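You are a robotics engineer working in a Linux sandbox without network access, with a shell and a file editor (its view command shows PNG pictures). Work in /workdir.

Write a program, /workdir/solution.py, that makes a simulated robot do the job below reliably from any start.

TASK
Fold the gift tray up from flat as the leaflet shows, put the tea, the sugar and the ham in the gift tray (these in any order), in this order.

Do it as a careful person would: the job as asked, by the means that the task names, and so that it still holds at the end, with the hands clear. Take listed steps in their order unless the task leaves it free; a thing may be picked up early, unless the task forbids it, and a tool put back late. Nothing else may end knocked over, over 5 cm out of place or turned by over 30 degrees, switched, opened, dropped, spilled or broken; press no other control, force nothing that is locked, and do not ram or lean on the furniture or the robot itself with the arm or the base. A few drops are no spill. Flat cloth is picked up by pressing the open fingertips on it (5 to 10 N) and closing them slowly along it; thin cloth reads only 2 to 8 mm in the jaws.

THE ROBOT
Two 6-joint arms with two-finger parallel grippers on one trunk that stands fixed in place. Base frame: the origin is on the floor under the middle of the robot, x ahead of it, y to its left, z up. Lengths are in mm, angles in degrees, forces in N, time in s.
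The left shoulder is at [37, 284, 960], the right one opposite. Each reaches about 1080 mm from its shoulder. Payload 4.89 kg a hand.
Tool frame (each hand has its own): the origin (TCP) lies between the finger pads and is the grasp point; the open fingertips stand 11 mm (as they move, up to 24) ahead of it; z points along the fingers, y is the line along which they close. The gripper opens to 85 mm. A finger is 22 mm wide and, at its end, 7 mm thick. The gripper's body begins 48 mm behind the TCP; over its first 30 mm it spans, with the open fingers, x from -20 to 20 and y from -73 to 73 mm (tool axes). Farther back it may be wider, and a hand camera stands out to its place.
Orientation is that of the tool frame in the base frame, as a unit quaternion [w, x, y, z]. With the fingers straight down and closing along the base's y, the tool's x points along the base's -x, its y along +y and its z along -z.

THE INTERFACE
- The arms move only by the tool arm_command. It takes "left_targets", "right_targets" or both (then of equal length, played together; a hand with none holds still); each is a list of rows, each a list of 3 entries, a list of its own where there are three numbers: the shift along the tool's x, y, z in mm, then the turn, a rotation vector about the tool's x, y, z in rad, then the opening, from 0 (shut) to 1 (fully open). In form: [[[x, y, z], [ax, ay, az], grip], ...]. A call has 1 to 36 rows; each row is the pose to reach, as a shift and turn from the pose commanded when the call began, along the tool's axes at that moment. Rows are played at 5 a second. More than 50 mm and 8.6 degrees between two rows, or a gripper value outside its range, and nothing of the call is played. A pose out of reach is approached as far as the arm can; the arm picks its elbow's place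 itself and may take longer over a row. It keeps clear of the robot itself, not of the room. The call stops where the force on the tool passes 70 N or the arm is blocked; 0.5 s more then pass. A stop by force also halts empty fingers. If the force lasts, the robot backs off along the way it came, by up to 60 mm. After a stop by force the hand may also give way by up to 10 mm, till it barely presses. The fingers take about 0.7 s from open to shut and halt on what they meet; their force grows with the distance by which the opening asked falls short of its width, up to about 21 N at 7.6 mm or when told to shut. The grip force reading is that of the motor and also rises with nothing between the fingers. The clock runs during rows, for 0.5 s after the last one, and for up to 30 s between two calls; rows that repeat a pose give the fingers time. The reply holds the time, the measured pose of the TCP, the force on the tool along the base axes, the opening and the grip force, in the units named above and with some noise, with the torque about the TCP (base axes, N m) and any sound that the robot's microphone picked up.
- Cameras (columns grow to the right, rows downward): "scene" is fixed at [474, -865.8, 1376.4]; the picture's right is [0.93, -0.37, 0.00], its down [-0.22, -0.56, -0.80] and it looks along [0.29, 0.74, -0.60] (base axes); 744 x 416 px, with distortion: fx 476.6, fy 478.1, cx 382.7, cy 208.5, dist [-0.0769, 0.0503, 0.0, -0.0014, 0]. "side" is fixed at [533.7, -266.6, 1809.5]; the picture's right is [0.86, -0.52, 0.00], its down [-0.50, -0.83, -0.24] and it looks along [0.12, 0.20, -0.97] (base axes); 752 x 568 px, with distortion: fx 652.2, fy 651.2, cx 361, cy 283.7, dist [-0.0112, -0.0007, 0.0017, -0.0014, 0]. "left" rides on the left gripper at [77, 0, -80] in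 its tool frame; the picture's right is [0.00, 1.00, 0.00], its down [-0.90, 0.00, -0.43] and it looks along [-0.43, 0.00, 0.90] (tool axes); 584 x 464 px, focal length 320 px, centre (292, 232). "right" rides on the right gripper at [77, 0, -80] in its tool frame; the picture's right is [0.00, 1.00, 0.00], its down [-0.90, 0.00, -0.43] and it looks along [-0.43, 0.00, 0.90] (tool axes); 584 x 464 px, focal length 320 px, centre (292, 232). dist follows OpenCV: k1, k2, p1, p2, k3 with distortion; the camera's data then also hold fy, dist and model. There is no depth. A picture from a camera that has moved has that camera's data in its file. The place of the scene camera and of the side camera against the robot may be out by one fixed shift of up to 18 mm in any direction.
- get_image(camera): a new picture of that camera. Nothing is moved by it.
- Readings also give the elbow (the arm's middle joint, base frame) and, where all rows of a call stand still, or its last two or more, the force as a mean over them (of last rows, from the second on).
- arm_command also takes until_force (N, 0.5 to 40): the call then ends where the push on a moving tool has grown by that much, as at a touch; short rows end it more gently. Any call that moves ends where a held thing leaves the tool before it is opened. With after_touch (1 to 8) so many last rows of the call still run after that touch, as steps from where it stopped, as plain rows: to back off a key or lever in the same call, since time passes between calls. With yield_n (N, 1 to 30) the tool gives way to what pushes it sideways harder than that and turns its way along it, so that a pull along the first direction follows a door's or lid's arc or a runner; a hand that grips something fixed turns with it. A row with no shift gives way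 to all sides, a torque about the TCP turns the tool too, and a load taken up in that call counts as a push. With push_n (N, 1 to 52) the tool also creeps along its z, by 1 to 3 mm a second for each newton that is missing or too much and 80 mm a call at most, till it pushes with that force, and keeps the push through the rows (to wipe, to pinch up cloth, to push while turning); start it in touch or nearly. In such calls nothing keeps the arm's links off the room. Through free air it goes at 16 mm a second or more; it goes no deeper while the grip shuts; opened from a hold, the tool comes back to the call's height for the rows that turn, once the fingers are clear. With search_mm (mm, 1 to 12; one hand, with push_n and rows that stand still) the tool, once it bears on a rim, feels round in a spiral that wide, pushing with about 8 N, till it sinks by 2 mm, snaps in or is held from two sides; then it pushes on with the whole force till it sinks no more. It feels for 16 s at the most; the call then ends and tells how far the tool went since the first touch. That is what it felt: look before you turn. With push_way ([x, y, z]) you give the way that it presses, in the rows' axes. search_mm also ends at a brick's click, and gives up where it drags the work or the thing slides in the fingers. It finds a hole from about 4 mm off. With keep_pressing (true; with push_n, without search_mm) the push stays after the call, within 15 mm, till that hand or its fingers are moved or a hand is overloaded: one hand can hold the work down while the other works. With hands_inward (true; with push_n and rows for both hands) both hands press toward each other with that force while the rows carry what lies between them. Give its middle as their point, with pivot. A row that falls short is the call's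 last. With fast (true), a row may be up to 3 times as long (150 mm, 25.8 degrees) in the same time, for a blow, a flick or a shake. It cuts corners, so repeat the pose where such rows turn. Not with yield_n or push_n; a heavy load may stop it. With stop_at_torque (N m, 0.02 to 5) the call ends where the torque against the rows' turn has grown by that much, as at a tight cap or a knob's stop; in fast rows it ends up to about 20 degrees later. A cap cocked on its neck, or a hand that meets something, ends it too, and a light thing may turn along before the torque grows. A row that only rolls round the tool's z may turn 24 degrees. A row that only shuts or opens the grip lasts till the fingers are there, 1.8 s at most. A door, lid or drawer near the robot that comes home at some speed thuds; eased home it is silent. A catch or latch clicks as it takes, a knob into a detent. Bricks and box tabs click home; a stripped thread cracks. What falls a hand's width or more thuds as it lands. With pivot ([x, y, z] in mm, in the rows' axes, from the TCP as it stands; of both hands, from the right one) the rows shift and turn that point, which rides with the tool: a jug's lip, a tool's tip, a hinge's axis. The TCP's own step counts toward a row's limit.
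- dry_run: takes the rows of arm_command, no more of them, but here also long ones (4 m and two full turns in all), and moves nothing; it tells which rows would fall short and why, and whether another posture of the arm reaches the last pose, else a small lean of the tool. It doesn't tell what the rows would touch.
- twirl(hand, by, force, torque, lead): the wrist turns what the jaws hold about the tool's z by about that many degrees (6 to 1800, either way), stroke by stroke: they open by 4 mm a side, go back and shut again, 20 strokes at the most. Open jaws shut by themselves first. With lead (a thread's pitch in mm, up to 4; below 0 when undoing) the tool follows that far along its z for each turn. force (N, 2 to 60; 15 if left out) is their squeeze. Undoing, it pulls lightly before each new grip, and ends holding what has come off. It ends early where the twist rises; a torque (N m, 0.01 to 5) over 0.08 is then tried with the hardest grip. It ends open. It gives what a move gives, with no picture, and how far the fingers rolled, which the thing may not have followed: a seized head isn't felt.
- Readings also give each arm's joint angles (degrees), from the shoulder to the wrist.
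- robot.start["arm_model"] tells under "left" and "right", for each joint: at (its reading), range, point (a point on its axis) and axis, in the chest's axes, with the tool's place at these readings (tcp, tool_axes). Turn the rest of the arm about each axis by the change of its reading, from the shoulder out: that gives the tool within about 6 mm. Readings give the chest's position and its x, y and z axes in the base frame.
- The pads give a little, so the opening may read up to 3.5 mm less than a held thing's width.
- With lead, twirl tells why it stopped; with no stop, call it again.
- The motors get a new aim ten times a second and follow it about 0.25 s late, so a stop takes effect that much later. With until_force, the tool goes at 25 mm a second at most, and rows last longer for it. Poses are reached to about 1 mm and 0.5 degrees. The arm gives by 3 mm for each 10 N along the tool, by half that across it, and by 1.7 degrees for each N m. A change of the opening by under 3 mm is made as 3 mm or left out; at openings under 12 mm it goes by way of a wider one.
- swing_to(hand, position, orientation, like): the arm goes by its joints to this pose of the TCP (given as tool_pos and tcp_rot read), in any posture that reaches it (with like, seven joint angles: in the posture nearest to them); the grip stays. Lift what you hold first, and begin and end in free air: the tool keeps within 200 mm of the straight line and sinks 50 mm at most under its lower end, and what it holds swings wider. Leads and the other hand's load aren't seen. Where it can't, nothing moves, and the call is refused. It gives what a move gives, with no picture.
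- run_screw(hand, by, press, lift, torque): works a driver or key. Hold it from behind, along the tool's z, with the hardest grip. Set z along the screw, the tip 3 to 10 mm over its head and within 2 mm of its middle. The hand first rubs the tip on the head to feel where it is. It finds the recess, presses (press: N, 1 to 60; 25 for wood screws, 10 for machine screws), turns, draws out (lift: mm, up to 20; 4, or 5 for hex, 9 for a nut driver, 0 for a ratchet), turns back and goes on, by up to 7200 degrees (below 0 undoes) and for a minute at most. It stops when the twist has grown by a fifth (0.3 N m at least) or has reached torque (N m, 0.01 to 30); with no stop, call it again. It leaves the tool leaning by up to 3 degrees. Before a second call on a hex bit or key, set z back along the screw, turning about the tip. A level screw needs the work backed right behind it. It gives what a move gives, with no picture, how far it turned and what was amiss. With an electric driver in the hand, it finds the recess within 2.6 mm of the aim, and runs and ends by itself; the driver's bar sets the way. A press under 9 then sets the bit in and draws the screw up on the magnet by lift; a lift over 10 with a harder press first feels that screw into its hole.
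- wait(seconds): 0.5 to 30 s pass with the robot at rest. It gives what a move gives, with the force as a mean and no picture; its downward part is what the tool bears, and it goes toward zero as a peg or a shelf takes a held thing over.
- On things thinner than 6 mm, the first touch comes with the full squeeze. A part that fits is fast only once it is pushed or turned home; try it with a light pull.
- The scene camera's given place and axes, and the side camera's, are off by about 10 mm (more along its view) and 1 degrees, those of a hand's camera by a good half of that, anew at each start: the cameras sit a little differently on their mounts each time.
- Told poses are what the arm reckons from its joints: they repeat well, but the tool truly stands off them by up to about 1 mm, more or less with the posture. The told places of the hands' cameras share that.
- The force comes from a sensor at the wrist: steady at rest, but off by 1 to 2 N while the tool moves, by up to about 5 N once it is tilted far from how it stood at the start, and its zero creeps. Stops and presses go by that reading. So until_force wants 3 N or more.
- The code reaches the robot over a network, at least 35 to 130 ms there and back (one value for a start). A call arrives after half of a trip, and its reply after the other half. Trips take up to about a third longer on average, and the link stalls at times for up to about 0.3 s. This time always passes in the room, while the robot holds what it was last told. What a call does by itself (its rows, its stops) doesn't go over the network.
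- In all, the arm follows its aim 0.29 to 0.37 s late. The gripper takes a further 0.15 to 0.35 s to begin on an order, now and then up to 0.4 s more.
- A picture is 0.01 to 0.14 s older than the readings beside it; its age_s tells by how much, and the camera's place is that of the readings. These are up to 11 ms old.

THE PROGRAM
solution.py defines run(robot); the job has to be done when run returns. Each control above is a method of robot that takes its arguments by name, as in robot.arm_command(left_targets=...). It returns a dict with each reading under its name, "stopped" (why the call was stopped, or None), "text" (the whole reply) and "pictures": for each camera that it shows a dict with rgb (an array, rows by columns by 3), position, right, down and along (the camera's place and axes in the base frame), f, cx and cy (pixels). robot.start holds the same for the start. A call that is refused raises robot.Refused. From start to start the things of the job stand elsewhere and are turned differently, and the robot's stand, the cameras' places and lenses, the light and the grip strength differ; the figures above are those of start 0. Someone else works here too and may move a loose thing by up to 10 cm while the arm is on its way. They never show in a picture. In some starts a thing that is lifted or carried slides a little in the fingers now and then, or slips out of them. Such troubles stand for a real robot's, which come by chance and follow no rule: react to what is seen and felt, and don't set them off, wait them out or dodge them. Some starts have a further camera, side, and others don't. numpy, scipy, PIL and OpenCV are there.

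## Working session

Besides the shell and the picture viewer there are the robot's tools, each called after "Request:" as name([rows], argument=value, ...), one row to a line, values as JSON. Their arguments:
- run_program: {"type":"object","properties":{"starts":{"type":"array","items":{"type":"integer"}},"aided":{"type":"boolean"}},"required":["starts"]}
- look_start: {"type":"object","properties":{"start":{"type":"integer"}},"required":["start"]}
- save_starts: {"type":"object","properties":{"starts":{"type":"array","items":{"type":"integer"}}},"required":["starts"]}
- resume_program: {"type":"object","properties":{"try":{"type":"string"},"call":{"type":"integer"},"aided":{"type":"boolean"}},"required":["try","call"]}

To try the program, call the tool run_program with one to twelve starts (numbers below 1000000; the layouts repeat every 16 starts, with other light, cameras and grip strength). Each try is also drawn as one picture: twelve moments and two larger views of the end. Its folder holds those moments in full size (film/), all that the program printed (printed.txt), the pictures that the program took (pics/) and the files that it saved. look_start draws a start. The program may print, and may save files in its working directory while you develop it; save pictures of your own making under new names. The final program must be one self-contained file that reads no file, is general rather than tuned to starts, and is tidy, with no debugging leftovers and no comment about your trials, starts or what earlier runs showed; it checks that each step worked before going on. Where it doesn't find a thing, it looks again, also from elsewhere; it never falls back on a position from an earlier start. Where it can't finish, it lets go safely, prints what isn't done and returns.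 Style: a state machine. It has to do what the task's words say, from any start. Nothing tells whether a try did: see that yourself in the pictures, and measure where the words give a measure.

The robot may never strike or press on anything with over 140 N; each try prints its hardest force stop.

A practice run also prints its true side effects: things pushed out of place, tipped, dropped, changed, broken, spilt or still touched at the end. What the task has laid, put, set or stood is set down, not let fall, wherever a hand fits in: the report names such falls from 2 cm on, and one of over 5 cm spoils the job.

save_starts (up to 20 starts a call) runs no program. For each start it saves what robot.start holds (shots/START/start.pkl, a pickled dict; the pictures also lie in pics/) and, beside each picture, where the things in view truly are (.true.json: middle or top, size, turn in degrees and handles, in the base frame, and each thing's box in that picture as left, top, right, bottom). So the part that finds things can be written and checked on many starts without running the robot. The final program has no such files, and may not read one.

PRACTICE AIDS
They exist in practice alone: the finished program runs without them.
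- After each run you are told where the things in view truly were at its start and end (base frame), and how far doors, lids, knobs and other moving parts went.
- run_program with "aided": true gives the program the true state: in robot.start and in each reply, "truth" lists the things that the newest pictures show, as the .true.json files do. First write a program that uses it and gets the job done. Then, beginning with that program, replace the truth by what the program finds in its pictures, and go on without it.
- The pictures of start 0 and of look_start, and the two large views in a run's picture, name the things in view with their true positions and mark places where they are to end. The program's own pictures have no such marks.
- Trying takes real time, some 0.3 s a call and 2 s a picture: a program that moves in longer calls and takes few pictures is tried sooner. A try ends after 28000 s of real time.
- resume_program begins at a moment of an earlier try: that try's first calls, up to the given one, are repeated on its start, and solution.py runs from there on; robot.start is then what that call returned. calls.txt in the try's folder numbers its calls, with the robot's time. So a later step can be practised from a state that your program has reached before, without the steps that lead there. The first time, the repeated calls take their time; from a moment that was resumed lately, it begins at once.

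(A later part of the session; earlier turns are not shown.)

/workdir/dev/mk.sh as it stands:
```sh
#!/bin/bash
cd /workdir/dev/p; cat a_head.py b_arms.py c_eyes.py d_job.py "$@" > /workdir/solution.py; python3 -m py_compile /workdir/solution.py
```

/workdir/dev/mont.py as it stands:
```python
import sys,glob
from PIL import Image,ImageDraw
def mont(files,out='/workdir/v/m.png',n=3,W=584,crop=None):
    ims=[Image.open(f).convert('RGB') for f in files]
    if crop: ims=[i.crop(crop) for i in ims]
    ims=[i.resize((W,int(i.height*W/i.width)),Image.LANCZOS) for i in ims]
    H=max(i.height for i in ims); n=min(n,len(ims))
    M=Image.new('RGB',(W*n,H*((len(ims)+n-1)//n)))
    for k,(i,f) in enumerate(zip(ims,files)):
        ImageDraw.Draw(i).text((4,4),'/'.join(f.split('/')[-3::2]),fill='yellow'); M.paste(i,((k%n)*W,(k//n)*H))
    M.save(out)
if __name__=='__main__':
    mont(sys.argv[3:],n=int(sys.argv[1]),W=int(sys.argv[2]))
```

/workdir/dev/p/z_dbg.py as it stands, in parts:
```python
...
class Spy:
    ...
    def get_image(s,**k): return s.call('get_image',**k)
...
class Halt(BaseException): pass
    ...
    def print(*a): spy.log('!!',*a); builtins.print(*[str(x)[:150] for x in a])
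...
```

View /workdir/v/ends.png

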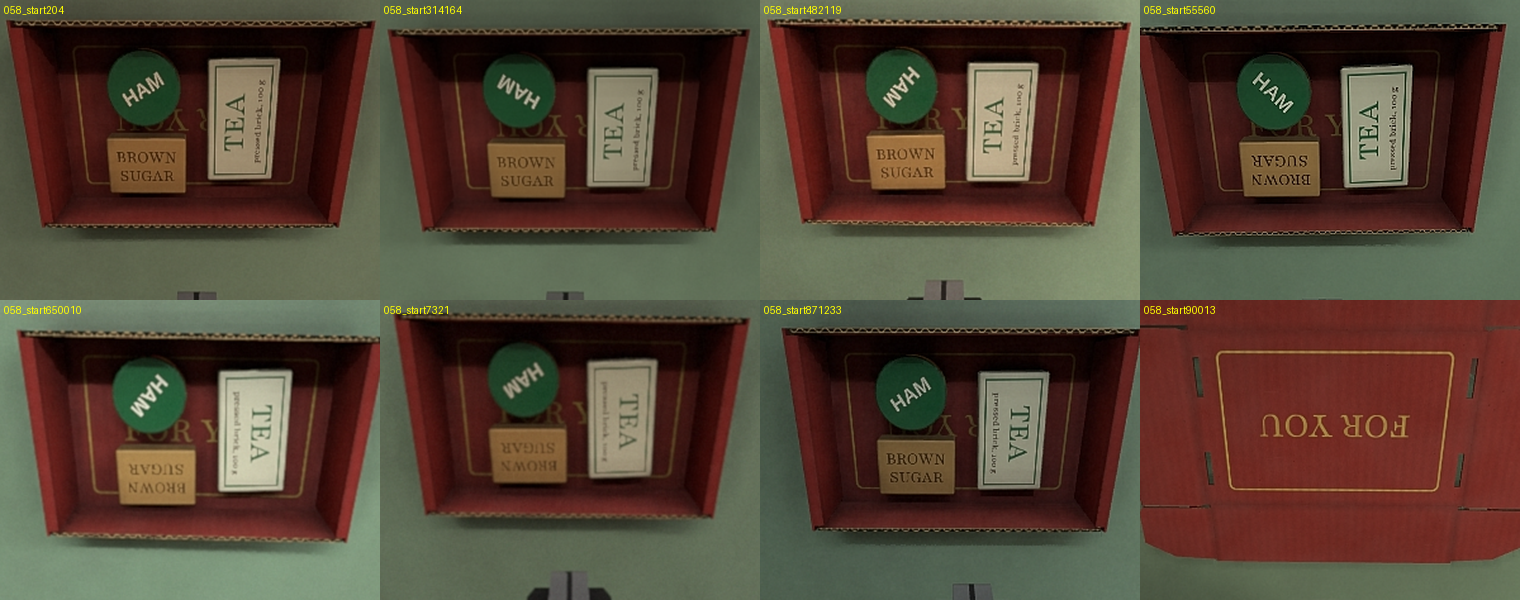

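Request:
run_program(starts=[90013,45,4013,777773])

```text
start 90013: the program ran to its end; ended at 801 s after 370 calls; force stops 0; side effects: none; picture: runs/059_start90013/film.png
truly, at the start (base frame, mm): gift tray middle [763.0, -107.0, 741.0], turned -2.0 degrees; tea middle [686.0, 231.0, 750.0], turned -102.0 degrees; gift tray inside top [763.0, -103.0, 743.0], turned -2.0 degrees; sugar middle [795.0, -382.0, 750.0], turned -120.0 degrees; ham middle [647.0, -437.0, 751.0], turned 20.0 degrees; gift tray left back ear middle [632.0, -9.0, 741.0], turned to 0.0 degrees (shut 90.0, open 0.0); gift tray left inner wall middle [566.0, -99.0, 741.0], turned to 0.0 degrees (shut 90.0, open 0.0); gift tray left wall top middle [596.0, -100.0, 741.0], turned to 0.0 degrees (shut 90.0, open 0.0); gift tray left outer wall middle [627.0, -101.0, 741.0], turned to 0.0 degrees (shut 90.0, open 0.0); gift tray back wall middle [767.0, -13.0, 741.0], turned to 0.0 degrees (shut 90.0, open 0.0); gift tray left front ear middle [625.0, -194.0, 741.0], turned to 0.0 degrees (shut 90.0, open 0.0); gift tray front wall middle [759.0, -201.0, 741.0], turned to 0.0 degrees (shut 90.0, open 0.0); gift tray right back ear middle [901.0, -20.0, 741.0], turned to 0.0 degrees (shut 90.0, open 0.0)
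truly, at the end (base frame, mm): gift tray middle [643.0, -60.0, 741.0], turned 90.0 degrees; tea middle [641.0, -20.0, 753.0], turned -179.0 degrees; gift tray inside top [639.0, -60.0, 743.0], turned 90.0 degrees; sugar middle [673.0, -93.0, 753.0], turned -91.0 degrees; ham middle [616.0, -94.0, 754.0], turned 19.0 degrees; gift tray right wall top middle [643.0, 45.0, 796.0], turned to 94.3 degrees (shut 90.0, open 0.0); gift tray left wall top middle [642.0, -165.0, 796.0], turned to 93.9 degrees (shut 90.0, open 0.0); gift tray right back ear middle [606.0, 45.0, 768.0], turned to 89.6 degrees (shut 90.0, open 0.0); gift tray left back ear middle [605.0, -165.0, 768.0], turned to 89.6 degrees (shut 90.0, open 0.0); gift tray right outer wall middle [643.0, 48.0, 769.0], turned to 89.5 degrees (shut 90.0, open 0.0); gift tray left outer wall middle [642.0, -169.0, 769.0], turned to 89.5 degrees (shut 90.0, open 0.0); gift tray right inner wall middle [643.0, 41.0, 769.0], turned to 84.9 degrees (shut 90.0, open 0.0); gift tray left inner wall middle [642.0, -162.0, 769.0], turned to 85.4 degrees (shut 90.0, open 0.0); gift tray right front ear middle [680.0, 45.0, 768.0], turned to 89.6 degrees (shut 90.0, open 0.0); gift tray left front ear middle [679.0, -165.0, 768.0], turned to 89.6 degrees (shut 90.0, open 0.0); gift tray back wall middle [576.0, -60.0, 769.0], turned to 89.7 degrees (shut 90.0, open 0.0)
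truly, parts that move: gift tray left back ear turns from 90 (shut) to 0 (open) degrees: 0 at the start, -67.1 to 154.6 on the way, 89.6 at the end; gift tray left inner wall turns from 90 (shut) to 0 (open) degrees: 0 at the start, 0 to 103.2 on the way, 85.4 at the end; gift tray left wall top turns from 90 (shut) to 0 (open) degrees: 0 at the start, 0 to 99.1 on the way, 93.9 at the end; gift tray left outer wall turns from 90 (shut) to 0 (open) degrees: 0 at the start, 0 to 90.5 on the way, 89.5 at the end; gift tray back wall turns from 90 (shut) to 0 (open) degrees: 0 at the start, 0 to 157.4 on the way, 89.7 at the end; gift tray left front ear turns from 90 (shut) to 0 (open) degrees: 0 at the start, -65 to 152.5 on the way, 89.6 at the end; gift tray front wall turns from 90 (shut) to 0 (open) degrees: 0 at the start, 0 to 156.7 on the way, 89.4 at the end; gift tray right back ear turns from 90 (shut) to 0 (open) degrees: 0 at the start, -67.1 to 159.1 on the way, 89.6 at the end
The gift tray is folded, and the tea, the sugar and the ham are in it.

start 45: the program ran to its end; ended at 827 s after 382 calls; force stops 1, the hardest at 70 N; side effects: none; picture: runs/059_start45/film.png
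truly, at the start (base frame, mm): gift tray middle [763.0, -107.0, 741.0], turned -2.0 degrees; tea middle [686.0, 231.0, 750.0], turned -102.0 degrees; gift tray inside top [763.0, -103.0, 743.0], turned -2.0 degrees; sugar middle [795.0, -382.0, 750.0], turned -120.0 degrees; ham middle [647.0, -437.0, 751.0], turned 20.0 degrees; gift tray left back ear middle [632.0, -9.0, 741.0], turned to 0.0 degrees (shut 90.0, open 0.0); gift tray back wall middle [767.0, -13.0, 741.0], turned to 0.0 degrees (shut 90.0, open 0.0); gift tray left outer wall middle [627.0, -102.0, 741.0], turned to 0.0 degrees (shut 90.0, open 0.0); gift tray left wall top middle [596.0, -100.0, 741.0], turned to 0.0 degrees (shut 90.0, open 0.0); gift tray left inner wall middle [566.0, -99.0, 741.0], turned to 0.0 degrees (shut 90.0, open 0.0); gift tray left front ear middle [625.0, -194.0, 741.0], turned to 0.0 degrees (shut 90.0, open 0.0); gift tray right back ear middle [901.0, -20.0, 741.0], turned to 0.0 degrees (shut 90.0, open 0.0); gift tray front wall middle [759.0, -201.0, 741.0], turned to 0.0 degrees (shut 90.0, open 0.0); gift tray right outer wall middle [899.0, -113.0, 741.0], turned to 0.0 degrees (shut 90.0, open 0.0); gift tray right wall top middle [930.0, -114.0, 741.0], turned to 0.0 degrees (shut 90.0, open 0.0)
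truly, at the end (base frame, mm): gift tray middle [643.0, -61.0, 741.0], turned 90.0 degrees; tea middle [644.0, -22.0, 753.0], turned -180.0 degrees; gift tray inside top [639.0, -61.0, 743.0], turned 90.0 degrees; sugar middle [676.0, -94.0, 753.0], turned -91.0 degrees; ham middle [621.0, -93.0, 754.0], turned 19.0 degrees; gift tray left wall top middle [643.0, -166.0, 796.0], turned to 94.6 degrees (shut 90.0, open 0.0); gift tray right wall top middle [644.0, 45.0, 796.0], turned to 94.3 degrees (shut 90.0, open 0.0); gift tray left back ear middle [606.0, -166.0, 768.0], turned to 89.6 degrees (shut 90.0, open 0.0); gift tray right back ear middle [607.0, 45.0, 768.0], turned to 89.6 degrees (shut 90.0, open 0.0); gift tray left outer wall middle [643.0, -169.0, 769.0], turned to 89.5 degrees (shut 90.0, open 0.0); gift tray right outer wall middle [644.0, 48.0, 769.0], turned to 89.5 degrees (shut 90.0, open 0.0); gift tray left inner wall middle [643.0, -162.0, 769.0], turned to 84.7 degrees (shut 90.0, open 0.0); gift tray right inner wall middle [644.0, 41.0, 769.0], turned to 85.0 degrees (shut 90.0, open 0.0); gift tray left front ear middle [680.0, -166.0, 768.0], turned to 89.6 degrees (shut 90.0, open 0.0); gift tray right front ear middle [681.0, 45.0, 768.0], turned to 89.6 degrees (shut 90.0, open 0.0); gift tray back wall middle [577.0, -60.0, 769.0], turned to 89.7 degrees (shut 90.0, open 0.0)
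truly, parts that move: gift tray left back ear turns from 90 (shut) to 0 (open) degrees: 0 at the start, -62.3 to 152 on the way, 89.6 at the end; gift tray back wall turns from 90 (shut) to 0 (open) degrees: 0 at the start, 0 to 155.9 on the way, 89.7 at the end; gift tray left outer wall turns from 90 (shut) to 0 (open) degrees: 0 at the start, 0 to 90.5 on the way, 89.5 at the end; gift tray left wall top turns from 90 (shut) to 0 (open) degrees: 0 at the start, 0 to 98.7 on the way, 94.6 at the end; gift tray left inner wall turns from 90 (shut) to 0 (open) degrees: 0 at the start, 0 to 99.7 on the way, 84.7 at the end; gift tray left front ear turns from 90 (shut) to 0 (open) degrees: 0 at the start, -53.5 to 152.2 on the way, 89.6 at the end; gift tray right back ear turns from 90 (shut) to 0 (open) degrees: 0 at the start, -62.3 to 156.9 on the way, 89.6 at the end; gift tray front wall turns from 90 (shut) to 0 (open) degrees: 0 at the start, 0 to 153.2 on the way, 89.5 at the end
Setback at the step 'long_wall': stopped in row 35 (right hand): the force on the tool passed its limit at 70 N (the readings are from after the stop); the commanded pose is now the measured one
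The gift tray is folded, and the tea, the sugar and the ham are in it.

start 4013: the program ran to its end; ended at 749 s after 342 calls; force stops 0; side effects: none; picture: runs/059_start4013/film.png
truly, at the start (base frame, mm): gift tray middle [763.0, -107.0, 741.0], turned -2.0 degrees; tea middle [686.0, 231.0, 750.0], turned -102.0 degrees; gift tray inside top [763.0, -103.0, 743.0], turned -2.0 degrees; sugar middle [795.0, -382.0, 750.0], turned -120.0 degrees; ham middle [647.0, -437.0, 751.0], turned 20.0 degrees; gift tray left back ear middle [632.0, -9.0, 741.0], turned to 0.0 degrees (shut 90.0, open 0.0); gift tray left front ear middle [625.0, -194.0, 741.0], turned to 0.0 degrees (shut 90.0, open 0.0); gift tray back wall middle [767.0, -13.0, 741.0], turned to 0.0 degrees (shut 90.0, open 0.0); gift tray left inner wall middle [566.0, -99.0, 741.0], turned to 0.0 degrees (shut 90.0, open 0.0); gift tray left wall top middle [596.0, -100.0, 741.0], turned to 0.0 degrees (shut 90.0, open 0.0); gift tray left outer wall middle [627.0, -101.0, 741.0], turned to 0.0 degrees (shut 90.0, open 0.0); gift tray front wall middle [759.0, -201.0, 741.0], turned to 0.0 degrees (shut 90.0, open 0.0); gift tray right back ear middle [901.0, -20.0, 741.0], turned to 0.0 degrees (shut 90.0, open 0.0)
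truly, at the end (base frame, mm): gift tray middle [641.0, -59.0, 741.0], turned 90.0 degrees; tea middle [641.0, -21.0, 753.0], turned 180.0 degrees; gift tray inside top [637.0, -59.0, 743.0], turned 90.0 degrees; sugar middle [672.0, -92.0, 753.0], turned -91.0 degrees; ham middle [612.0, -94.0, 754.0], turned 19.0 degrees; gift tray left wall top middle [641.0, -164.0, 796.0], turned to 94.8 degrees (shut 90.0, open 0.0); gift tray right wall top middle [641.0, 46.0, 796.0], turned to 94.6 degrees (shut 90.0, open 0.0); gift tray left back ear middle [604.0, -164.0, 768.0], turned to 89.6 degrees (shut 90.0, open 0.0); gift tray right back ear middle [604.0, 46.0, 768.0], turned to 89.6 degrees (shut 90.0, open 0.0); gift tray left outer wall middle [641.0, -167.0, 769.0], turned to 89.5 degrees (shut 90.0, open 0.0); gift tray right outer wall middle [641.0, 50.0, 769.0], turned to 89.5 degrees (shut 90.0, open 0.0); gift tray left inner wall middle [641.0, -160.0, 769.0], turned to 84.5 degrees (shut 90.0, open 0.0); gift tray right inner wall middle [641.0, 42.0, 769.0], turned to 84.7 degrees (shut 90.0, open 0.0); gift tray left front ear middle [678.0, -164.0, 768.0], turned to 89.6 degrees (shut 90.0, open 0.0); gift tray right front ear middle [678.0, 46.0, 768.0], turned to 89.6 degrees (shut 90.0, open 0.0); gift tray back wall middle [575.0, -59.0, 769.0], turned to 90.0 degrees (shut 90.0, open 0.0)
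truly, parts that move: gift tray left back ear turns from 90 (shut) to 0 (open) degrees: 0 at the start, -61.1 to 152.4 on the way, 89.6 at the end; gift tray left front ear turns from 90 (shut) to 0 (open) degrees: 0 at the start, -55.3 to 151.7 on the way, 89.6 at the end; gift tray back wall turns from 90 (shut) to 0 (open) degrees: 0 at the start, 0 to 155.5 on the way, 90 at the end; gift tray left inner wall turns from 90 (shut) to 0 (open) degrees: 0 at the start, 0 to 100.6 on the way, 84.5 at the end; gift tray left wall top turns from 90 (shut) to 0 (open) degrees: 0 at the start, 0 to 98.9 on the way, 94.8 at the end; gift tray left outer wall turns from 90 (shut) to 0 (open) degrees: 0 at the start, 0 to 90.5 on the way, 89.5 at the end; gift tray front wall turns from 90 (shut) to 0 (open) degrees: 0 at the start, 0 to 153.7 on the way, 89.6 at the end; gift tray right back ear turns from 90 (shut) to 0 (open) degrees: 0 at the start, -61.1 to 159.6 on the way, 89.6 at the end
The gift tray is folded, and the tea, the sugar and the ham are in it.

start 777773: the program ran to its end; ended at 779 s after 347 calls; force stops 0; side effects: none; picture: runs/059_start777773/film.png
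truly, at the start (base frame, mm): gift tray middle [763.0, -107.0, 741.0], turned -2.0 degrees; tea middle [686.0, 231.0, 750.0], turned -102.0 degrees; gift tray inside top [763.0, -103.0, 743.0], turned -2.0 degrees; sugar middle [795.0, -382.0, 750.0], turned -120.0 degrees; ham middle [647.0, -437.0, 751.0], turned 20.0 degrees; gift tray left front ear middle [625.0, -194.0, 741.0], turned to 0.0 degrees (shut 90.0, open 0.0); gift tray left back ear middle [632.0, -9.0, 741.0], turned to 0.0 degrees (shut 90.0, open 0.0); gift tray front wall middle [759.0, -201.0, 741.0], turned to 0.0 degrees (shut 90.0, open 0.0); gift tray left inner wall middle [566.0, -99.0, 741.0], turned to 0.0 degrees (shut 90.0, open 0.0); gift tray left wall top middle [596.0, -100.0, 741.0], turned to 0.0 degrees (shut 90.0, open 0.0); gift tray left outer wall middle [627.0, -102.0, 741.0], turned to 0.0 degrees (shut 90.0, open 0.0); gift tray back wall middle [767.0, -13.0, 741.0], turned to 0.0 degrees (shut 90.0, open 0.0); gift tray right front ear middle [894.0, -205.0, 741.0], turned to 0.0 degrees (shut 90.0, open 0.0)
truly, at the end (base frame, mm): gift tray middle [641.0, -60.0, 741.0], turned 90.0 degrees; tea middle [639.0, -21.0, 753.0], turned -176.0 degrees; gift tray inside top [637.0, -60.0, 743.0], turned 90.0 degrees; sugar middle [674.0, -92.0, 753.0], turned -89.0 degrees; ham middle [613.0, -95.0, 754.0], turned 20.0 degrees; gift tray right wall top middle [641.0, 46.0, 796.0], turned to 94.3 degrees (shut 90.0, open 0.0); gift tray left wall top middle [642.0, -165.0, 796.0], turned to 93.8 degrees (shut 90.0, open 0.0); gift tray right back ear middle [604.0, 45.0, 768.0], turned to 89.6 degrees (shut 90.0, open 0.0); gift tray left back ear middle [605.0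, -165.0, 768.0], turned to 89.6 degrees (shut 90.0, open 0.0); gift tray right outer wall middle [641.0, 49.0, 769.0], turned to 89.5 degrees (shut 90.0, open 0.0); gift tray left outer wall middle [642.0, -168.0, 769.0], turned to 89.5 degrees (shut 90.0, open 0.0); gift tray right inner wall middle [641.0, 42.0, 769.0], turned to 85.0 degrees (shut 90.0, open 0.0); gift tray left inner wall middle [642.0, -161.0, 769.0], turned to 85.4 degrees (shut 90.0, open 0.0); gift tray right front ear middle [678.0, 46.0, 768.0], turned to 89.6 degrees (shut 90.0, open 0.0); gift tray left front ear middle [679.0, -165.0, 768.0], turned to 89.6 degrees (shut 90.0, open 0.0); gift tray back wall middle [575.0, -60.0, 769.0], turned to 89.7 degrees (shut 90.0, open 0.0)
truly, parts that move: gift tray left front ear turns from 90 (shut) to 0 (open) degrees: 0 at the start, -56.1 to 153 on the way, 89.6 at the end; gift tray left back ear turns from 90 (shut) to 0 (open) degrees: 0 at the start, -56.9 to 150.5 on the way, 89.6 at the end; gift tray front wall turns from 90 (shut) to 0 (open) degrees: 0 at the start, 0 to 154 on the way, 89.4 at the end; gift tray left inner wall turns from 90 (shut) to 0 (open) degrees: 0 at the start, 0 to 107.4 on the way, 85.4 at the end; gift tray left wall top turns from 90 (shut) to 0 (open) degrees: 0 at the start, 0 to 98.9 on the way, 93.8 at the end; gift tray left outer wall turns from 90 (shut) to 0 (open) degrees: 0 at the start, 0 to 90.5 on the way, 89.5 at the end; gift tray back wall turns from 90 (shut) to 0 (open) degrees: 0 at the start, 0 to 154.2 on the way, 89.7 at the end; gift tray right front ear turns from 90 (shut) to 0 (open) degrees: 0 at the start, -56.1 to 146.6 on the way, 89.6 at the end
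The gift tray is folded, and the tea, the sugar and the ham are in it.
```

```bash
cd /workdir; cp solution.py dev/final_2.py; ls runs/059_start45; sed -n 55,130p runs/059_start45/calls.txt | tr '\n' ';'; echo; ls runs/059_start45/pics | grep png | tr '\n' ' '; cat runs/059_start45/printed.txt
```

```text
calls.txt
film
film.png
pics
printed.txt
solution.py
55 95.2 s arm_command;56 98.3 s arm_command;57 99.7 s arm_command;58 99.8 s get_image;59 99.8 s get_image;60 107.2 s arm_command;61 109.2 s arm_command;62 110.1 s arm_command;63 112.5 s arm_command;64 113.4 s arm_command;65 115.3 s arm_command;66 115.4 s get_image;67 117.3 s arm_command;68 117.4 s get_image;69 120.6 s arm_command;70 123.3 s arm_command;71 124.3 s arm_command;72 127.3 s arm_command;73 130.3 s arm_command;74 131.7 s arm_command;75 131.7 s get_image;76 131.8 s get_image;77 135.0 s arm_command;78 137.1 s arm_command;79 138.1 s arm_command;80 140.2 s arm_command;81 141.8 s arm_command;82 141.9 s get_image;83 145.1 s arm_command;84 147.7 s arm_command;85 150.8 s arm_command;86 153.8 s arm_command;87 155.1 s arm_command;88 155.2 s get_image;89 155.3 s get_image;90 156.9 s arm_command;91 158.8 s arm_command;92 159.7 s arm_command;93 161.9 s arm_command;94 163.4 s arm_command;95 163.5 s get_image;96 165.7 s arm_command;97 170.4 s arm_command;98 172.0 s arm_command;99 175.0 s arm_command;100 175.1 s get_image;101 178.5 s arm_command;102 182.2 s arm_command;103 190.0 s arm_command;104 191.1 s arm_command;105 192.2 s arm_command;106 193.4 s arm_command;107 202.0 s wait;108 204.5 s arm_command;109 205.8 s arm_command;110 208.2 s arm_command;111 210.1 s arm_command;112 211.0 s arm_command;113 212.4 s arm_command;114 212.5 s get_image;115 216.4 s arm_command;116 218.9 s arm_command;117 220.9 s arm_command;118 227.8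 s arm_command;119 229.6 s arm_command;120 231.3 s arm_command;121 234.5 s arm_command;122 234.6 s get_image;123 236.7 s arm_command;124 241.5 s arm_command;125 243.0 s arm_command;126 245.3 s arm_command;127 246.2 s arm_command;128 246.3 s get_image;129 248.8 s arm_command;130 249.7 s arm_command;
000_left.png 000_right.png 000_scene.png 000_side.png 002_left.png 003_right.png 005_left.png 006_right.png 011_right.png 014_right.png 025_right.png 027_right.png 030_right.png 034_right.png 040_left.png 043_left.png 045_left.png 049_left.png 053_left.png 054_right.png 056_left.png 057_right.png 062_right.png 073_left.png 074_right.png 083_right.png 085_right.png 094_left.png 095_right.png 102_right.png 110_left.png 111_right.png 118_right.png 124_left.png 141_right.png 151_right.png 158_left.png 172_right.png 175_right.png 184_right.png 190_left.png 208_right.png 214_left.png 232_right.png 239_right.png 257_right.png 266_right.png 271_left.png 282_right.png 291_right.png 297_right.png 308_right.png 316_right.png 323_left.png 344_right.png 351_right.png 372_right.png 376_left.png 378_left.png 386_left.png 394_right.png 396_right.png 398_right.png 405_right.png 413_right.png 416_right.png 418_right.png 425_right.png 431_right.png Setback at the step 'long_wall': stopped in row 35 (right hand): the force on the tool passed its limit at 70 N (the readings are from after the stop); the commanded pose is now the measured one
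The gift tray is folded, and the tea, the sugar and the ham are in it.
```

View /workdir/runs/059_start45/film.png

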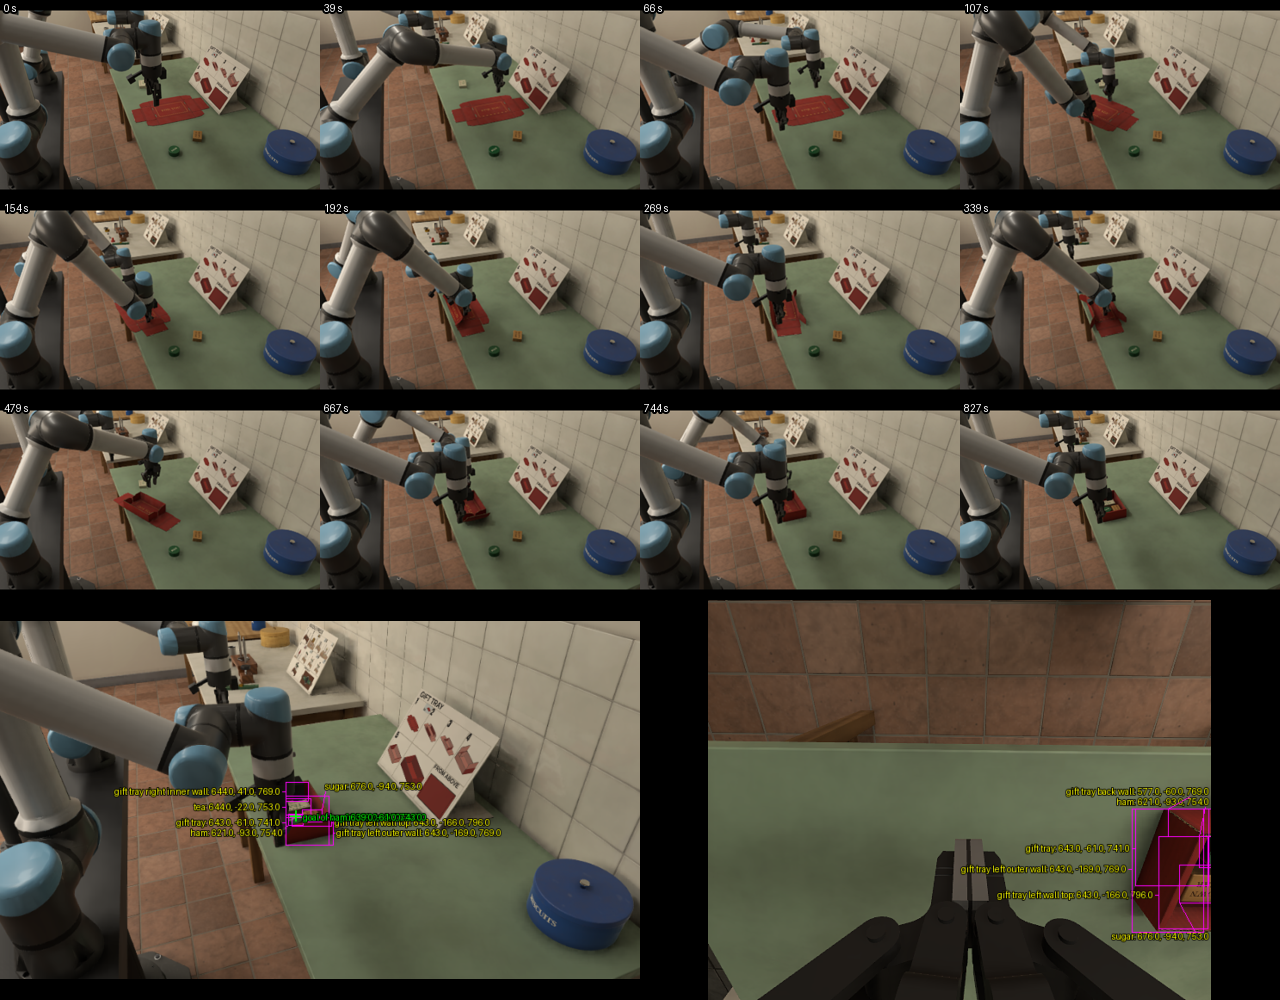

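```bash
cd /workdir; sed -n 128,160p runs/059_start45/calls.txt | tr '\n' ';'; echo; cat dev/p/x_tuck.py; grep -n "limit at" runs/*/log.txt runs/*/printed.txt | cut -c1-260 | tail -20
```

```text
128 246.3 s get_image;129 248.8 s arm_command;130 249.7 s arm_command;131 254.4 s arm_command;132 262.2 s arm_command;133 263.9 s arm_command;134 264.9 s arm_command;135 266.8 s arm_command;136 269.1 s arm_command;137 270.1 s arm_command;138 273.5 s arm_command;139 275.3 s arm_command;140 275.4 s get_image;141 276.8 s arm_command;142 277.7 s arm_command;143 277.8 s get_image;144 281.9 s arm_command;145 284.5 s arm_command;146 286.4 s arm_command;147 287.7 s arm_command;148 289.5 s arm_command;149 291.2 s arm_command;150 294.4 s arm_command;151 294.4 s get_image;152 296.8 s arm_command;153 301.5 s arm_command;154 303.0 s arm_command;155 305.4 s arm_command;156 305.6 s get_image;157 308.1 s arm_command;158 309.0 s arm_command;159 312.8 s arm_command;160 320.5 s arm_command;

np.set_printoptions(precision=1, suppress=True, linewidth=220)
def run(robot):
    job=Job(robot); A=job.arms; hand='right'; job.end=-1; job.height=740.4
    yaw=yaw_of(A.aim[hand]); t=Frame(A.tips(hand),yaw); o=t.at(97.5,0); o[2]=job.height; job.tray=Frame(o,yaw)
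    A.aim[hand]=A.aim[hand]._replace(opening=35.0)
    def show(tag):
        T={t['name']:t for t in A.reply.get('truth') or []}
        g=T.get('gift tray',{})
        print(tag,'L',A.position('left'),A.force('left'),'R',A.position('right'),A.force('right'),A.width('right'),'clicks',A.clicks,g.get('centre'),g.get('tilt'),(A.reply['stopped'] or '')[:90])
    class P:
        def arm_command(s,**k):
            A.reply=r=robot.arm_command(**k); show(len(k['right_targets'])); return r
    A.robot=P()
    show('start')
    try: job.tuck_flap(hand,10)
    except Setback: pass
runs/035_start18/log.txt:15:    244 t564 l10 [691.6 109.8 788.1] F[-0.3 -1.   1.4] w22.8 stopped in row 3 (right hand): the force on the tool passed its limit at 70 N (the reading w 90 90 |l e 90 90 o 89 98 58 |r e 89 89 o 45 1 1 | 692 10 741 -90.0 
runs/035_start18/log.txt:16:!! Setback at the step 'roll': stopped in row 3 (right hand): the force on the tool passed its limit at 70 N (the readings are from after the stop); the commanded pose is now the measured one
runs/047_start23/log.txt:429:    335 t752 r30 [ 742.9 -103.9  775.9] F[ 0.4 -0.9 -0.4] w14.4 stopped in row 22 (left hand): the force on the tool passed its limit at 70 N (the reading heard: click, click w 90 88 |l e 90 90 o 90 80 100 |r e 90 90 o 90 94 85 | 7
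runs/047_start23/log.txt:430:!! Setback at the step 'roll': stopped in row 22 (left hand): the force on the tool passed its limit at 70 N (the readings are from after the stop); the commanded pose is now the measured one
runs/011_start7/printed.txt:23:  stopped: stopped in row 18 (left hand): the force on the tool passed its limit at 107 N (the readings are from after the stop); the commanded pose is now the m
runs/011_start7/printed.txt:32:  stopped: stopped in row 17 (right hand): the force on the tool passed its limit at 130 N (the readings are from after the stop); the commanded pose is now the 
runs/034_start18/printed.txt:1:Setback at the step 'roll': stopped in row 24 (right hand): the force on the tool passed its limit at 70 N (the readings are from after the stop); the
runs/034_start20/printed.txt:1:Setback at the step 'roll': stopped in row 14 (right hand): the force on the tool passed its limit at 70 N (the readings are from after the stop); the
runs/034_start20/printed.txt:4:Setback at the step 'roll': stopped in row 7 (left hand): the force on the tool passed its limit at 74 N (the readings are from after the stop); the c
runs/034_start20/printed.txt:5:Setback at the step 'roll': stopped in row 7 (left hand): the force on the tool passed its limit at 75 N (the readings are from after the stop); the c
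runs/034_start20/printed.txt:6:Setback at the step 'roll': stopped in row 7 (left hand): the force on the tool passed its limit at 74 N (the readings are from after the stop); the c
runs/034_start20/printed.txt:7:Setback at the step 'roll': stopped in row 7 (left hand): the force on the tool passed its limit at 75 N (the readings are from after the stop); the c
runs/034_start20/printed.txt:8:Setback at the step 'roll': stopped in row 8 (left hand): the force on the tool passed its limit at 75 N (the readings are from after the stop); the c
runs/034_start25/printed.txt:1:Setback at the step 'slide': stopped in row 10 (left hand): the force on the tool passed its limit at 70 N (the readings are from after the stop); the
runs/035_start18/printed.txt:1:Setback at the step 'roll': stopped in row 3 (right hand): the force on the tool passed its limit at 70 N (the readings are from after the stop); the 
runs/047_start23/printed.txt:7:Setback at the step 'roll': stopped in row 22 (left hand): the force on the tool passed its limit at 70 N (the readings are from after the stop); the 
runs/049_start23/printed.txt:23:stopped in row 22 (left hand): the force on the tool passed its limit at 70 N (the readings are from after the stop); the commanded pose is now the measured one
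runs/054_start1017/printed.txt:1:Setback at the step 'roll': stopped in row 19 (left hand): the force on the tool passed its limit at 70 N (the readings are from after the stop); the commanded pose is now the measured one
runs/057_start1017/printed.txt:15:stopped in row 19 (left hand): the force on the tool passed its limit at 70 N (the readings are from after the stop); the commanded pose is now the measured one
runs/059_start45/printed.txt:1:Setback at the step 'long_wall': stopped in row 35 (right hand): the force on the tool passed its limit at 70 N (the readings are from after the stop); the commanded pose is now the measured one
```

```bash
cd /workdir; cut -c1-200 runs/057_start1017/printed.txt | head -40; echo ----; cut -c1-200 runs/056_start1017/printed.txt | head -30; echo ---; cut -c1-200 runs/055_start1017/printed.txt | head -30
```

```text
t: 636.8
left_tool_pos: [703.9, 115.5, 767.0]
left_tcp_rot: [0.0, -0.002, 0.997, -0.071]
left_ft_force: [-0.2, -0.5, 1.4]
left_ft_torque: [0.17, -0.06, 0.03]
left_width: 0.0
left_gripper_force: 33.1
right_tool_pos: [696.6, -40.8, 775.3]
right_tcp_rot: [0.001, -0.001, 0.997, -0.078]
right_ft_force: [0.1, -1.4, -0.4]
right_ft_torque: [0.01, 0.03, 0.0]
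right_width: 19.7
right_gripper_force: 0.5
stops so far: 1, the hardest at 70 N
stopped in row 19 (left hand): the force on the tool passed its limit at 70 N (the readings are from after the stop); the commanded pose is now the measured one
[('gift tray', [696.0, 61.0, 742.0], 0, None), ('gift tray left inner wall', [696.0, -39.0, 772.0], None, 106.3), ('gift tray left outer wall', [696.0, -47.0, 769.0], None, 89.6), ('gift tray left wal
----
start L [703.2 114.8 766.4] [-3.6 -2.1 24.1] R [695.7 -37.  790.1] [0.6 1.1 2.9] 35.7 clicks 0 [694.0, 60.0, 741.0] 0 
30 L [703.5 115.1 766.4] [-2.6 -0.6 24.2] R [695.7 -45.1 772. ] [-1.9  2.2  0.2] 9.6 clicks 0 [695.0, 60.0, 741.0] 0 
7 L [703.6 115.1 766.4] [-3.1 -1.1 23.8] R [695.7 -45.  771.8] [-2.9 -2.  10.3] 9.3 clicks 2 [695.0, 60.0, 741.0] 0 
---
start L [703.2 114.8 766.4] [-3.6 -2.1 24.1] R [695.7 -37.  790.1] [0.6 1.1 2.9] 35.7 clicks 0 [694.0, 60.0, 741.0] 0 None
0 L [703.3 114.8 766.4] [-3.1 -2.1 24.1] R [696.  -35.2 780.7] [-0.3 -1.   4.3] 33.6 clicks 0 [694.0, 60.0, 741.0] 0 None
1 L [703.3 114.8 766.4] [-3.4 -1.6 24.7] R [695.6 -34.3 774.6] [-0.2 -1.2  3. ] 38.0 clicks 0 [694.0, 60.0, 741.0] 0 None
2 L [703.3 114.8 766.4] [-3.2 -2.  24.1] R [695.7 -36.  773.5] [0.7 2.7 1.8] 33.6 clicks 0 [694.0, 60.0, 741.0] 0 None
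3 L [703.4 115.  766.4] [-3.1 -1.6 24.2] R [695.5 -38.6 773.4] [0.2 0.6 0.3] 29.6 clicks 0 [694.0, 60.0, 741.0] 0 STOP
4 L [703.5 115.  766.4] [-2.6 -1.6 24.6] R [695.8 -39.  774. ] [-1.4  0.9 -1. ] 25.2 clicks 0 [695.0, 60.0, 741.0] 0 None
5 L [703.5 115.  766.4] [-3.  -1.5 24.1] R [695.8 -41.1 774.6] [ 1.   1.4 -0.1] 21.5 clicks 0 [695.0, 60.0, 741.0] 0 None
6 L [703.5 115.  766.4] [-2.4 -1.9 24.3] R [695.8 -43.1 775. ] [0.9 1.8 2.2] 17.1 clicks 0 [695.0, 60.0, 741.0] 0 None
7 L [703.6 115.  766.4] [-2.2 -1.6 24.6] R [695.6 -44.4 772.9] [-2.  -0.6  0. ] 11.9 clicks 0 [695.0, 60.0, 741.0] 0 None
8 L [703.6 115.  766.4] [-1.8 -2.4 24. ] R [695.9 -45.1 773.4] [ 1.4 -0.6  0. ] 9.6 clicks 0 [695.0, 60.0, 741.0] 0 None
0 L [703.6 115.1 766.4] [-1.8 -2.6 23.8] R [695.9 -44.9 773.4] [ 0.5 -2.2  0. ] 9.6 clicks 0 [695.0, 60.0, 741.0] 0 None
1 L [703.6 115.1 766.4] [-0.6 -2.3 23.5] R [696.1 -44.9 772.9] [-1.1 -3.9  9.1] 9.3 clicks 2 [695.0, 60.0, 741.0] 0 None
```

```bash
cd /workdir; cat > dev/p/x_see.py <<'E'

def run(robot):
    print('\n'.join(l[:150] for l in robot.start['text'].splitlines() if not l.startswith('chest')))
    print([(t['name'][10:],t.get('now')) for t in robot.start.get('truth') or [] if 'wall' in t['name'] or 'ear' in t['name']])
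    for c in ('scene','side','left','right'):
        try: robot.get_image(camera=c)
        except robot.Refused: pass
E
dev/mk.sh x_see.py
```

```text
(no output)
```

Request:
resume_program(try="059_start45", call=132, aided=true)

```text
start 45: the program ran to its end; ended at 263 s after 4 calls; force stops 1, the hardest at 70 N; side effects: gift is still touched; gift back is still touched; picture: runs/060_start45/film.png
truly, at the start (base frame, mm): gift tray middle [763.0, -107.0, 741.0], turned -2.0 degrees; tea middle [686.0, 231.0, 750.0], turned -102.0 degrees; gift tray inside top [763.0, -103.0, 743.0], turned -2.0 degrees; sugar middle [795.0, -382.0, 750.0], turned -120.0 degrees; ham middle [647.0, -437.0, 751.0], turned 20.0 degrees; gift tray left back ear middle [632.0, -9.0, 741.0], turned to 0.0 degrees (shut 90.0, open 0.0); gift tray back wall middle [767.0, -13.0, 741.0], turned to 0.0 degrees (shut 90.0, open 0.0); gift tray left outer wall middle [627.0, -102.0, 741.0], turned to 0.0 degrees (shut 90.0, open 0.0); gift tray left wall top middle [596.0, -100.0, 741.0], turned to 0.0 degrees (shut 90.0, open 0.0); gift tray left inner wall middle [566.0, -99.0, 741.0], turned to 0.0 degrees (shut 90.0, open 0.0); gift tray left front ear middle [625.0, -194.0, 741.0], turned to 0.0 degrees (shut 90.0, open 0.0); gift tray right back ear middle [901.0, -20.0, 741.0], turned to 0.0 degrees (shut 90.0, open 0.0); gift tray front wall middle [759.0, -201.0, 741.0], turned to 0.0 degrees (shut 90.0, open 0.0); gift tray right outer wall middle [899.0, -113.0, 741.0], turned to 0.0 degrees (shut 90.0, open 0.0); gift tray right wall top middle [930.0, -114.0, 741.0], turned to 0.0 degrees (shut 90.0, open 0.0)
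truly, at the end (base frame, mm): gift tray middle [603.0, -59.0, 741.0], turned 87.0 degrees; tea middle [686.0, 231.0, 750.0], turned -102.0 degrees; gift tray inside top [599.0, -59.0, 743.0], turned 87.0 degrees; sugar middle [795.0, -382.0, 750.0], turned -120.0 degrees; ham middle [647.0, -437.0, 751.0], turned 20.0 degrees; gift tray back wall middle [555.0, -57.0, 763.0], turned to 130.6 degrees (shut 90.0, open 0.0); gift tray left outer wall middle [596.0, -195.0, 742.0], turned to 0.0 degrees (shut 90.0, open 0.0); gift tray front wall middle [669.0, -63.0, 769.0], turned to 90.0 degrees (shut 90.0, open 0.0); gift tray right back ear middle [560.0, 78.0, 762.0], turned to -0.9 degrees (shut 90.0, open 0.0); gift tray left back ear middle [546.0, -191.0, 762.0], turned to -0.9 degrees (shut 90.0, open 0.0); gift tray left front ear middle [677.0, -194.0, 768.0], turned to -28.2 degrees (shut 90.0, open 0.0); gift tray right outer wall middle [610.0, 77.0, 742.0], turned to 0.1 degrees (shut 90.0, open 0.0); gift tray left wall top middle [594.0, -226.0, 742.0], turned to 0.1 degrees (shut 90.0, open 0.0); gift tray right wall top middle [612.0, 107.0, 742.0], turned to 0.1 degrees (shut 90.0, open 0.0); gift tray left inner wall middle [593.0, -256.0, 742.0], turned to -0.0 degrees (shut 90.0, open 0.0); gift tray right front ear middle [690.0, 67.0, 768.0], turned to -28.1 degrees (shut 90.0, open 0.0)
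truly, parts that move: gift tray left back ear turns from 90 (shut) to 0 (open) degrees: 0 at the start, -0.9 to 0.2 on the way, -0.9 at the end; gift tray back wall turns from 90 (shut) to 0 (open) degrees: 0 at the start, 0 to 131.8 on the way, 130.6 at the end; gift tray left outer wall turns from 90 (shut) to 0 (open) degrees: 0 at the start, 0 to 0.1 on the way, 0 at the end; gift tray left wall top turns from 90 (shut) to 0 (open) degrees: 0 at the start, 0 to 0.1 on the way, 0.1 at the end; gift tray left inner wall turns from 90 (shut) to 0 (open) degrees: 0 at the start, 0 to 0 on the way, -0 at the end; gift tray left front ear turns from 90 (shut) to 0 (open) degrees: 0 at the start, -53.5 to 0.1 on the way, -28.2 at the end; gift tray right back ear turns from 90 (shut) to 0 (open) degrees: 0 at the start, -0.9 to 0.2 on the way, -0.9 at the end; gift tray front wall turns from 90 (shut) to 0 (open) degrees: 0 at the start, 0 to 153.2 on the way, 90 at the end
t: 262.2
left_tool_pos: [547.1, -1.9, 792.5]
left_tcp_rot: [0.161, 0.004, 0.987, -0.002]
left_ft_force: [-3.1, 0.7, 3.8]
left_ft_torque: [0.01, -0.21, 0.02]
left_width: 0.0
left_gripper_force: 25.1
left_joint angles: [32.5, 34.8, 0.0, 108.6, 159.3, 99.5, 30.8]
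left_elbow: [261.0, 284.1, 1309.0]
right_tool_pos: [603.3, -115.6, 767.1]
right_tcp_rot: [0.002, 0.006, 0.997, 0.079]
right_ft_force: [-2.6, -1.1, 4.4]
right_ft_torque: [-0.08, -0.04, 0.01]
right_width: 0.0
right_gripper_force: 24.9
right_joint angles: [13.3, 35.1, 0.0, 106.3, 143.8, 81.2, 14.2]
right_elbow: [295.9, -357.1, 1308.0]
left joints allow a turn about the tool's z of: [200.0, -140.0]
stops so far: 1, the hardest at 70 N
stopped in row 35 (right hand): the force on the tool passed its limit at 70 N (the readings are from after the stop); the commanded pose is now the m
[('back wall', 131.8), ('left outer wall', 0.1), ('front wall', 90.0), ('right back ear', -0.9), ('left back ear', -0.9), ('left front ear', -28.2), ('right outer wall', 0.0), ('left wall top', 0.1), ('right wall top', 0.1), ('left inner wall', -0.0), ('right front ear', -28.1)]
```

```bash
cd /workdir; cp dev/final_2.py solution.py; ls runs/060_start45/pics | grep png; python3 dev/mont.py 2 750 $(ls runs/060_start45/pics/*.png | tail -4)
```

```text
165_scene.png
166_side.png
167_left.png
168_right.png
```

View /workdir/v/m.png

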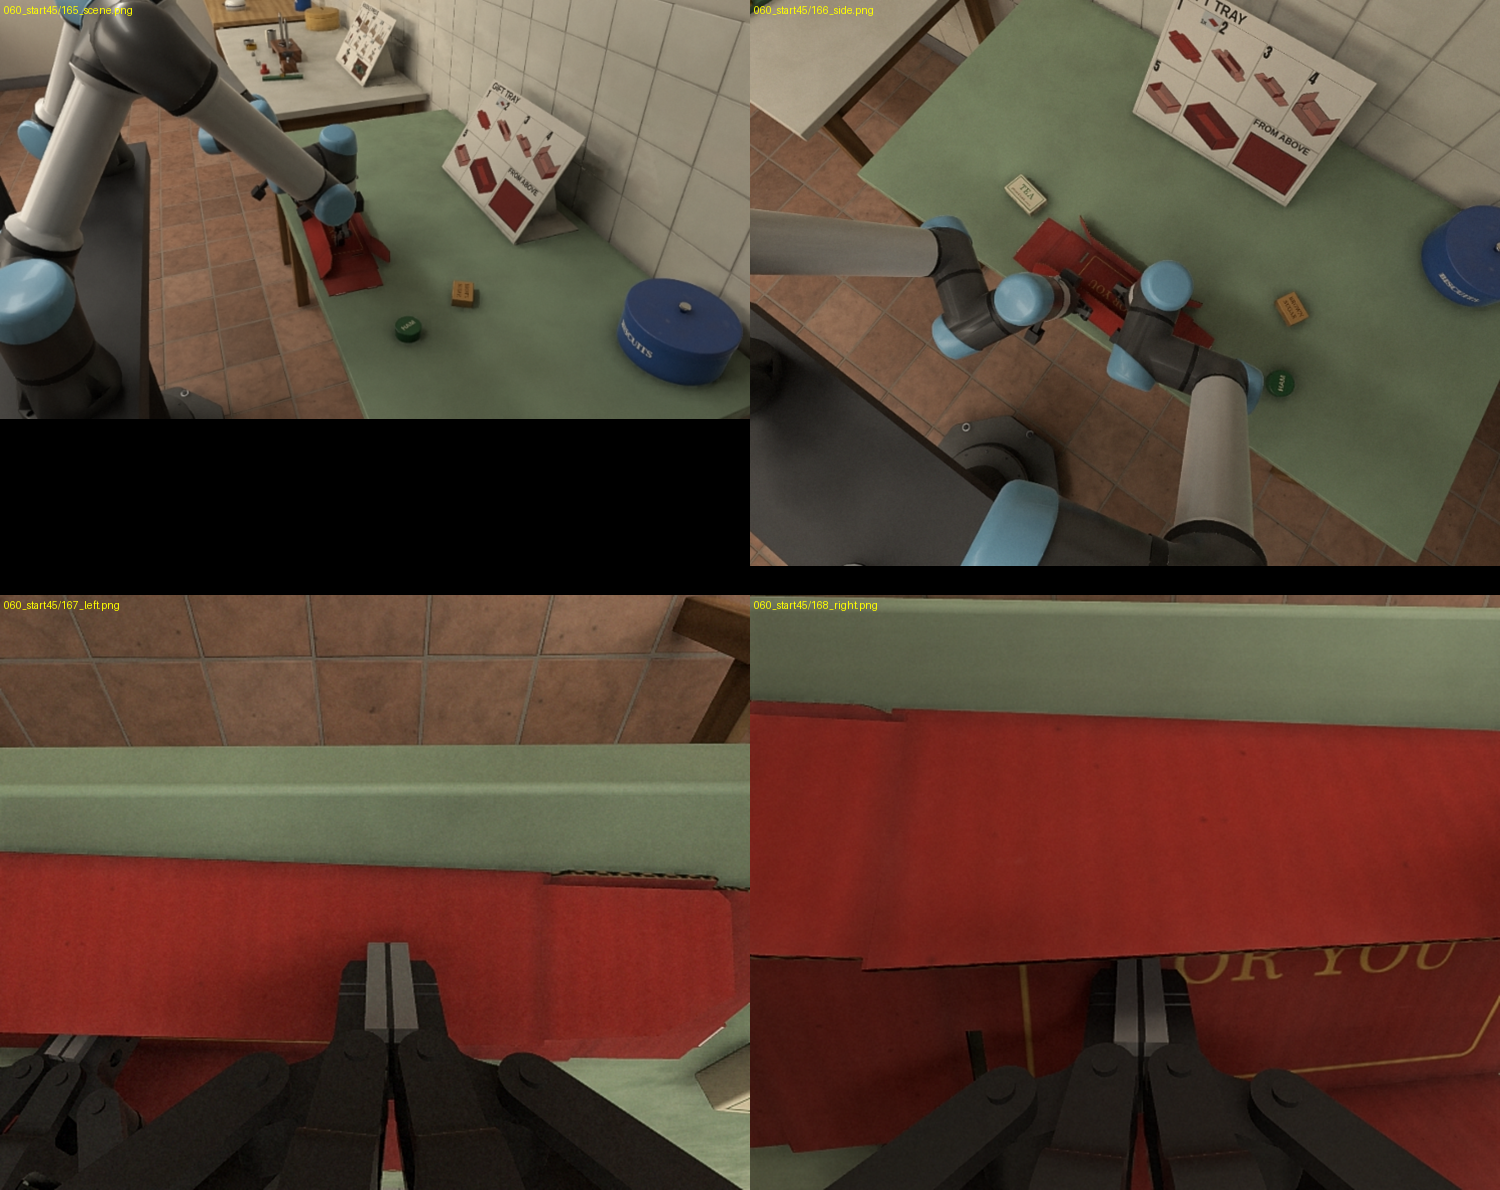

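```bash
cd /workdir; dev/mk.sh; cmp solution.py dev/final_2.py && md5sum solution.py; python3 -c "
import random; random.seed(5)
s=[16*random.randrange(200,62000)+k for k in range(16)]; random.shuffle(s); print(s,[x%16 for x in s])"
```

```text
0cd2d5f227d9c82e6523738758e4b7d9  solution.py
[779032, 33612, 491454, 558987, 686905, 884381, 837012, 991430, 379139, 816863, 727189, 271041, 781010, 656352, 970330, 885591] [8, 12, 14, 11, 9, 13, 4, 6, 3, 15, 5, 1, 2, 0, 10, 7]
```

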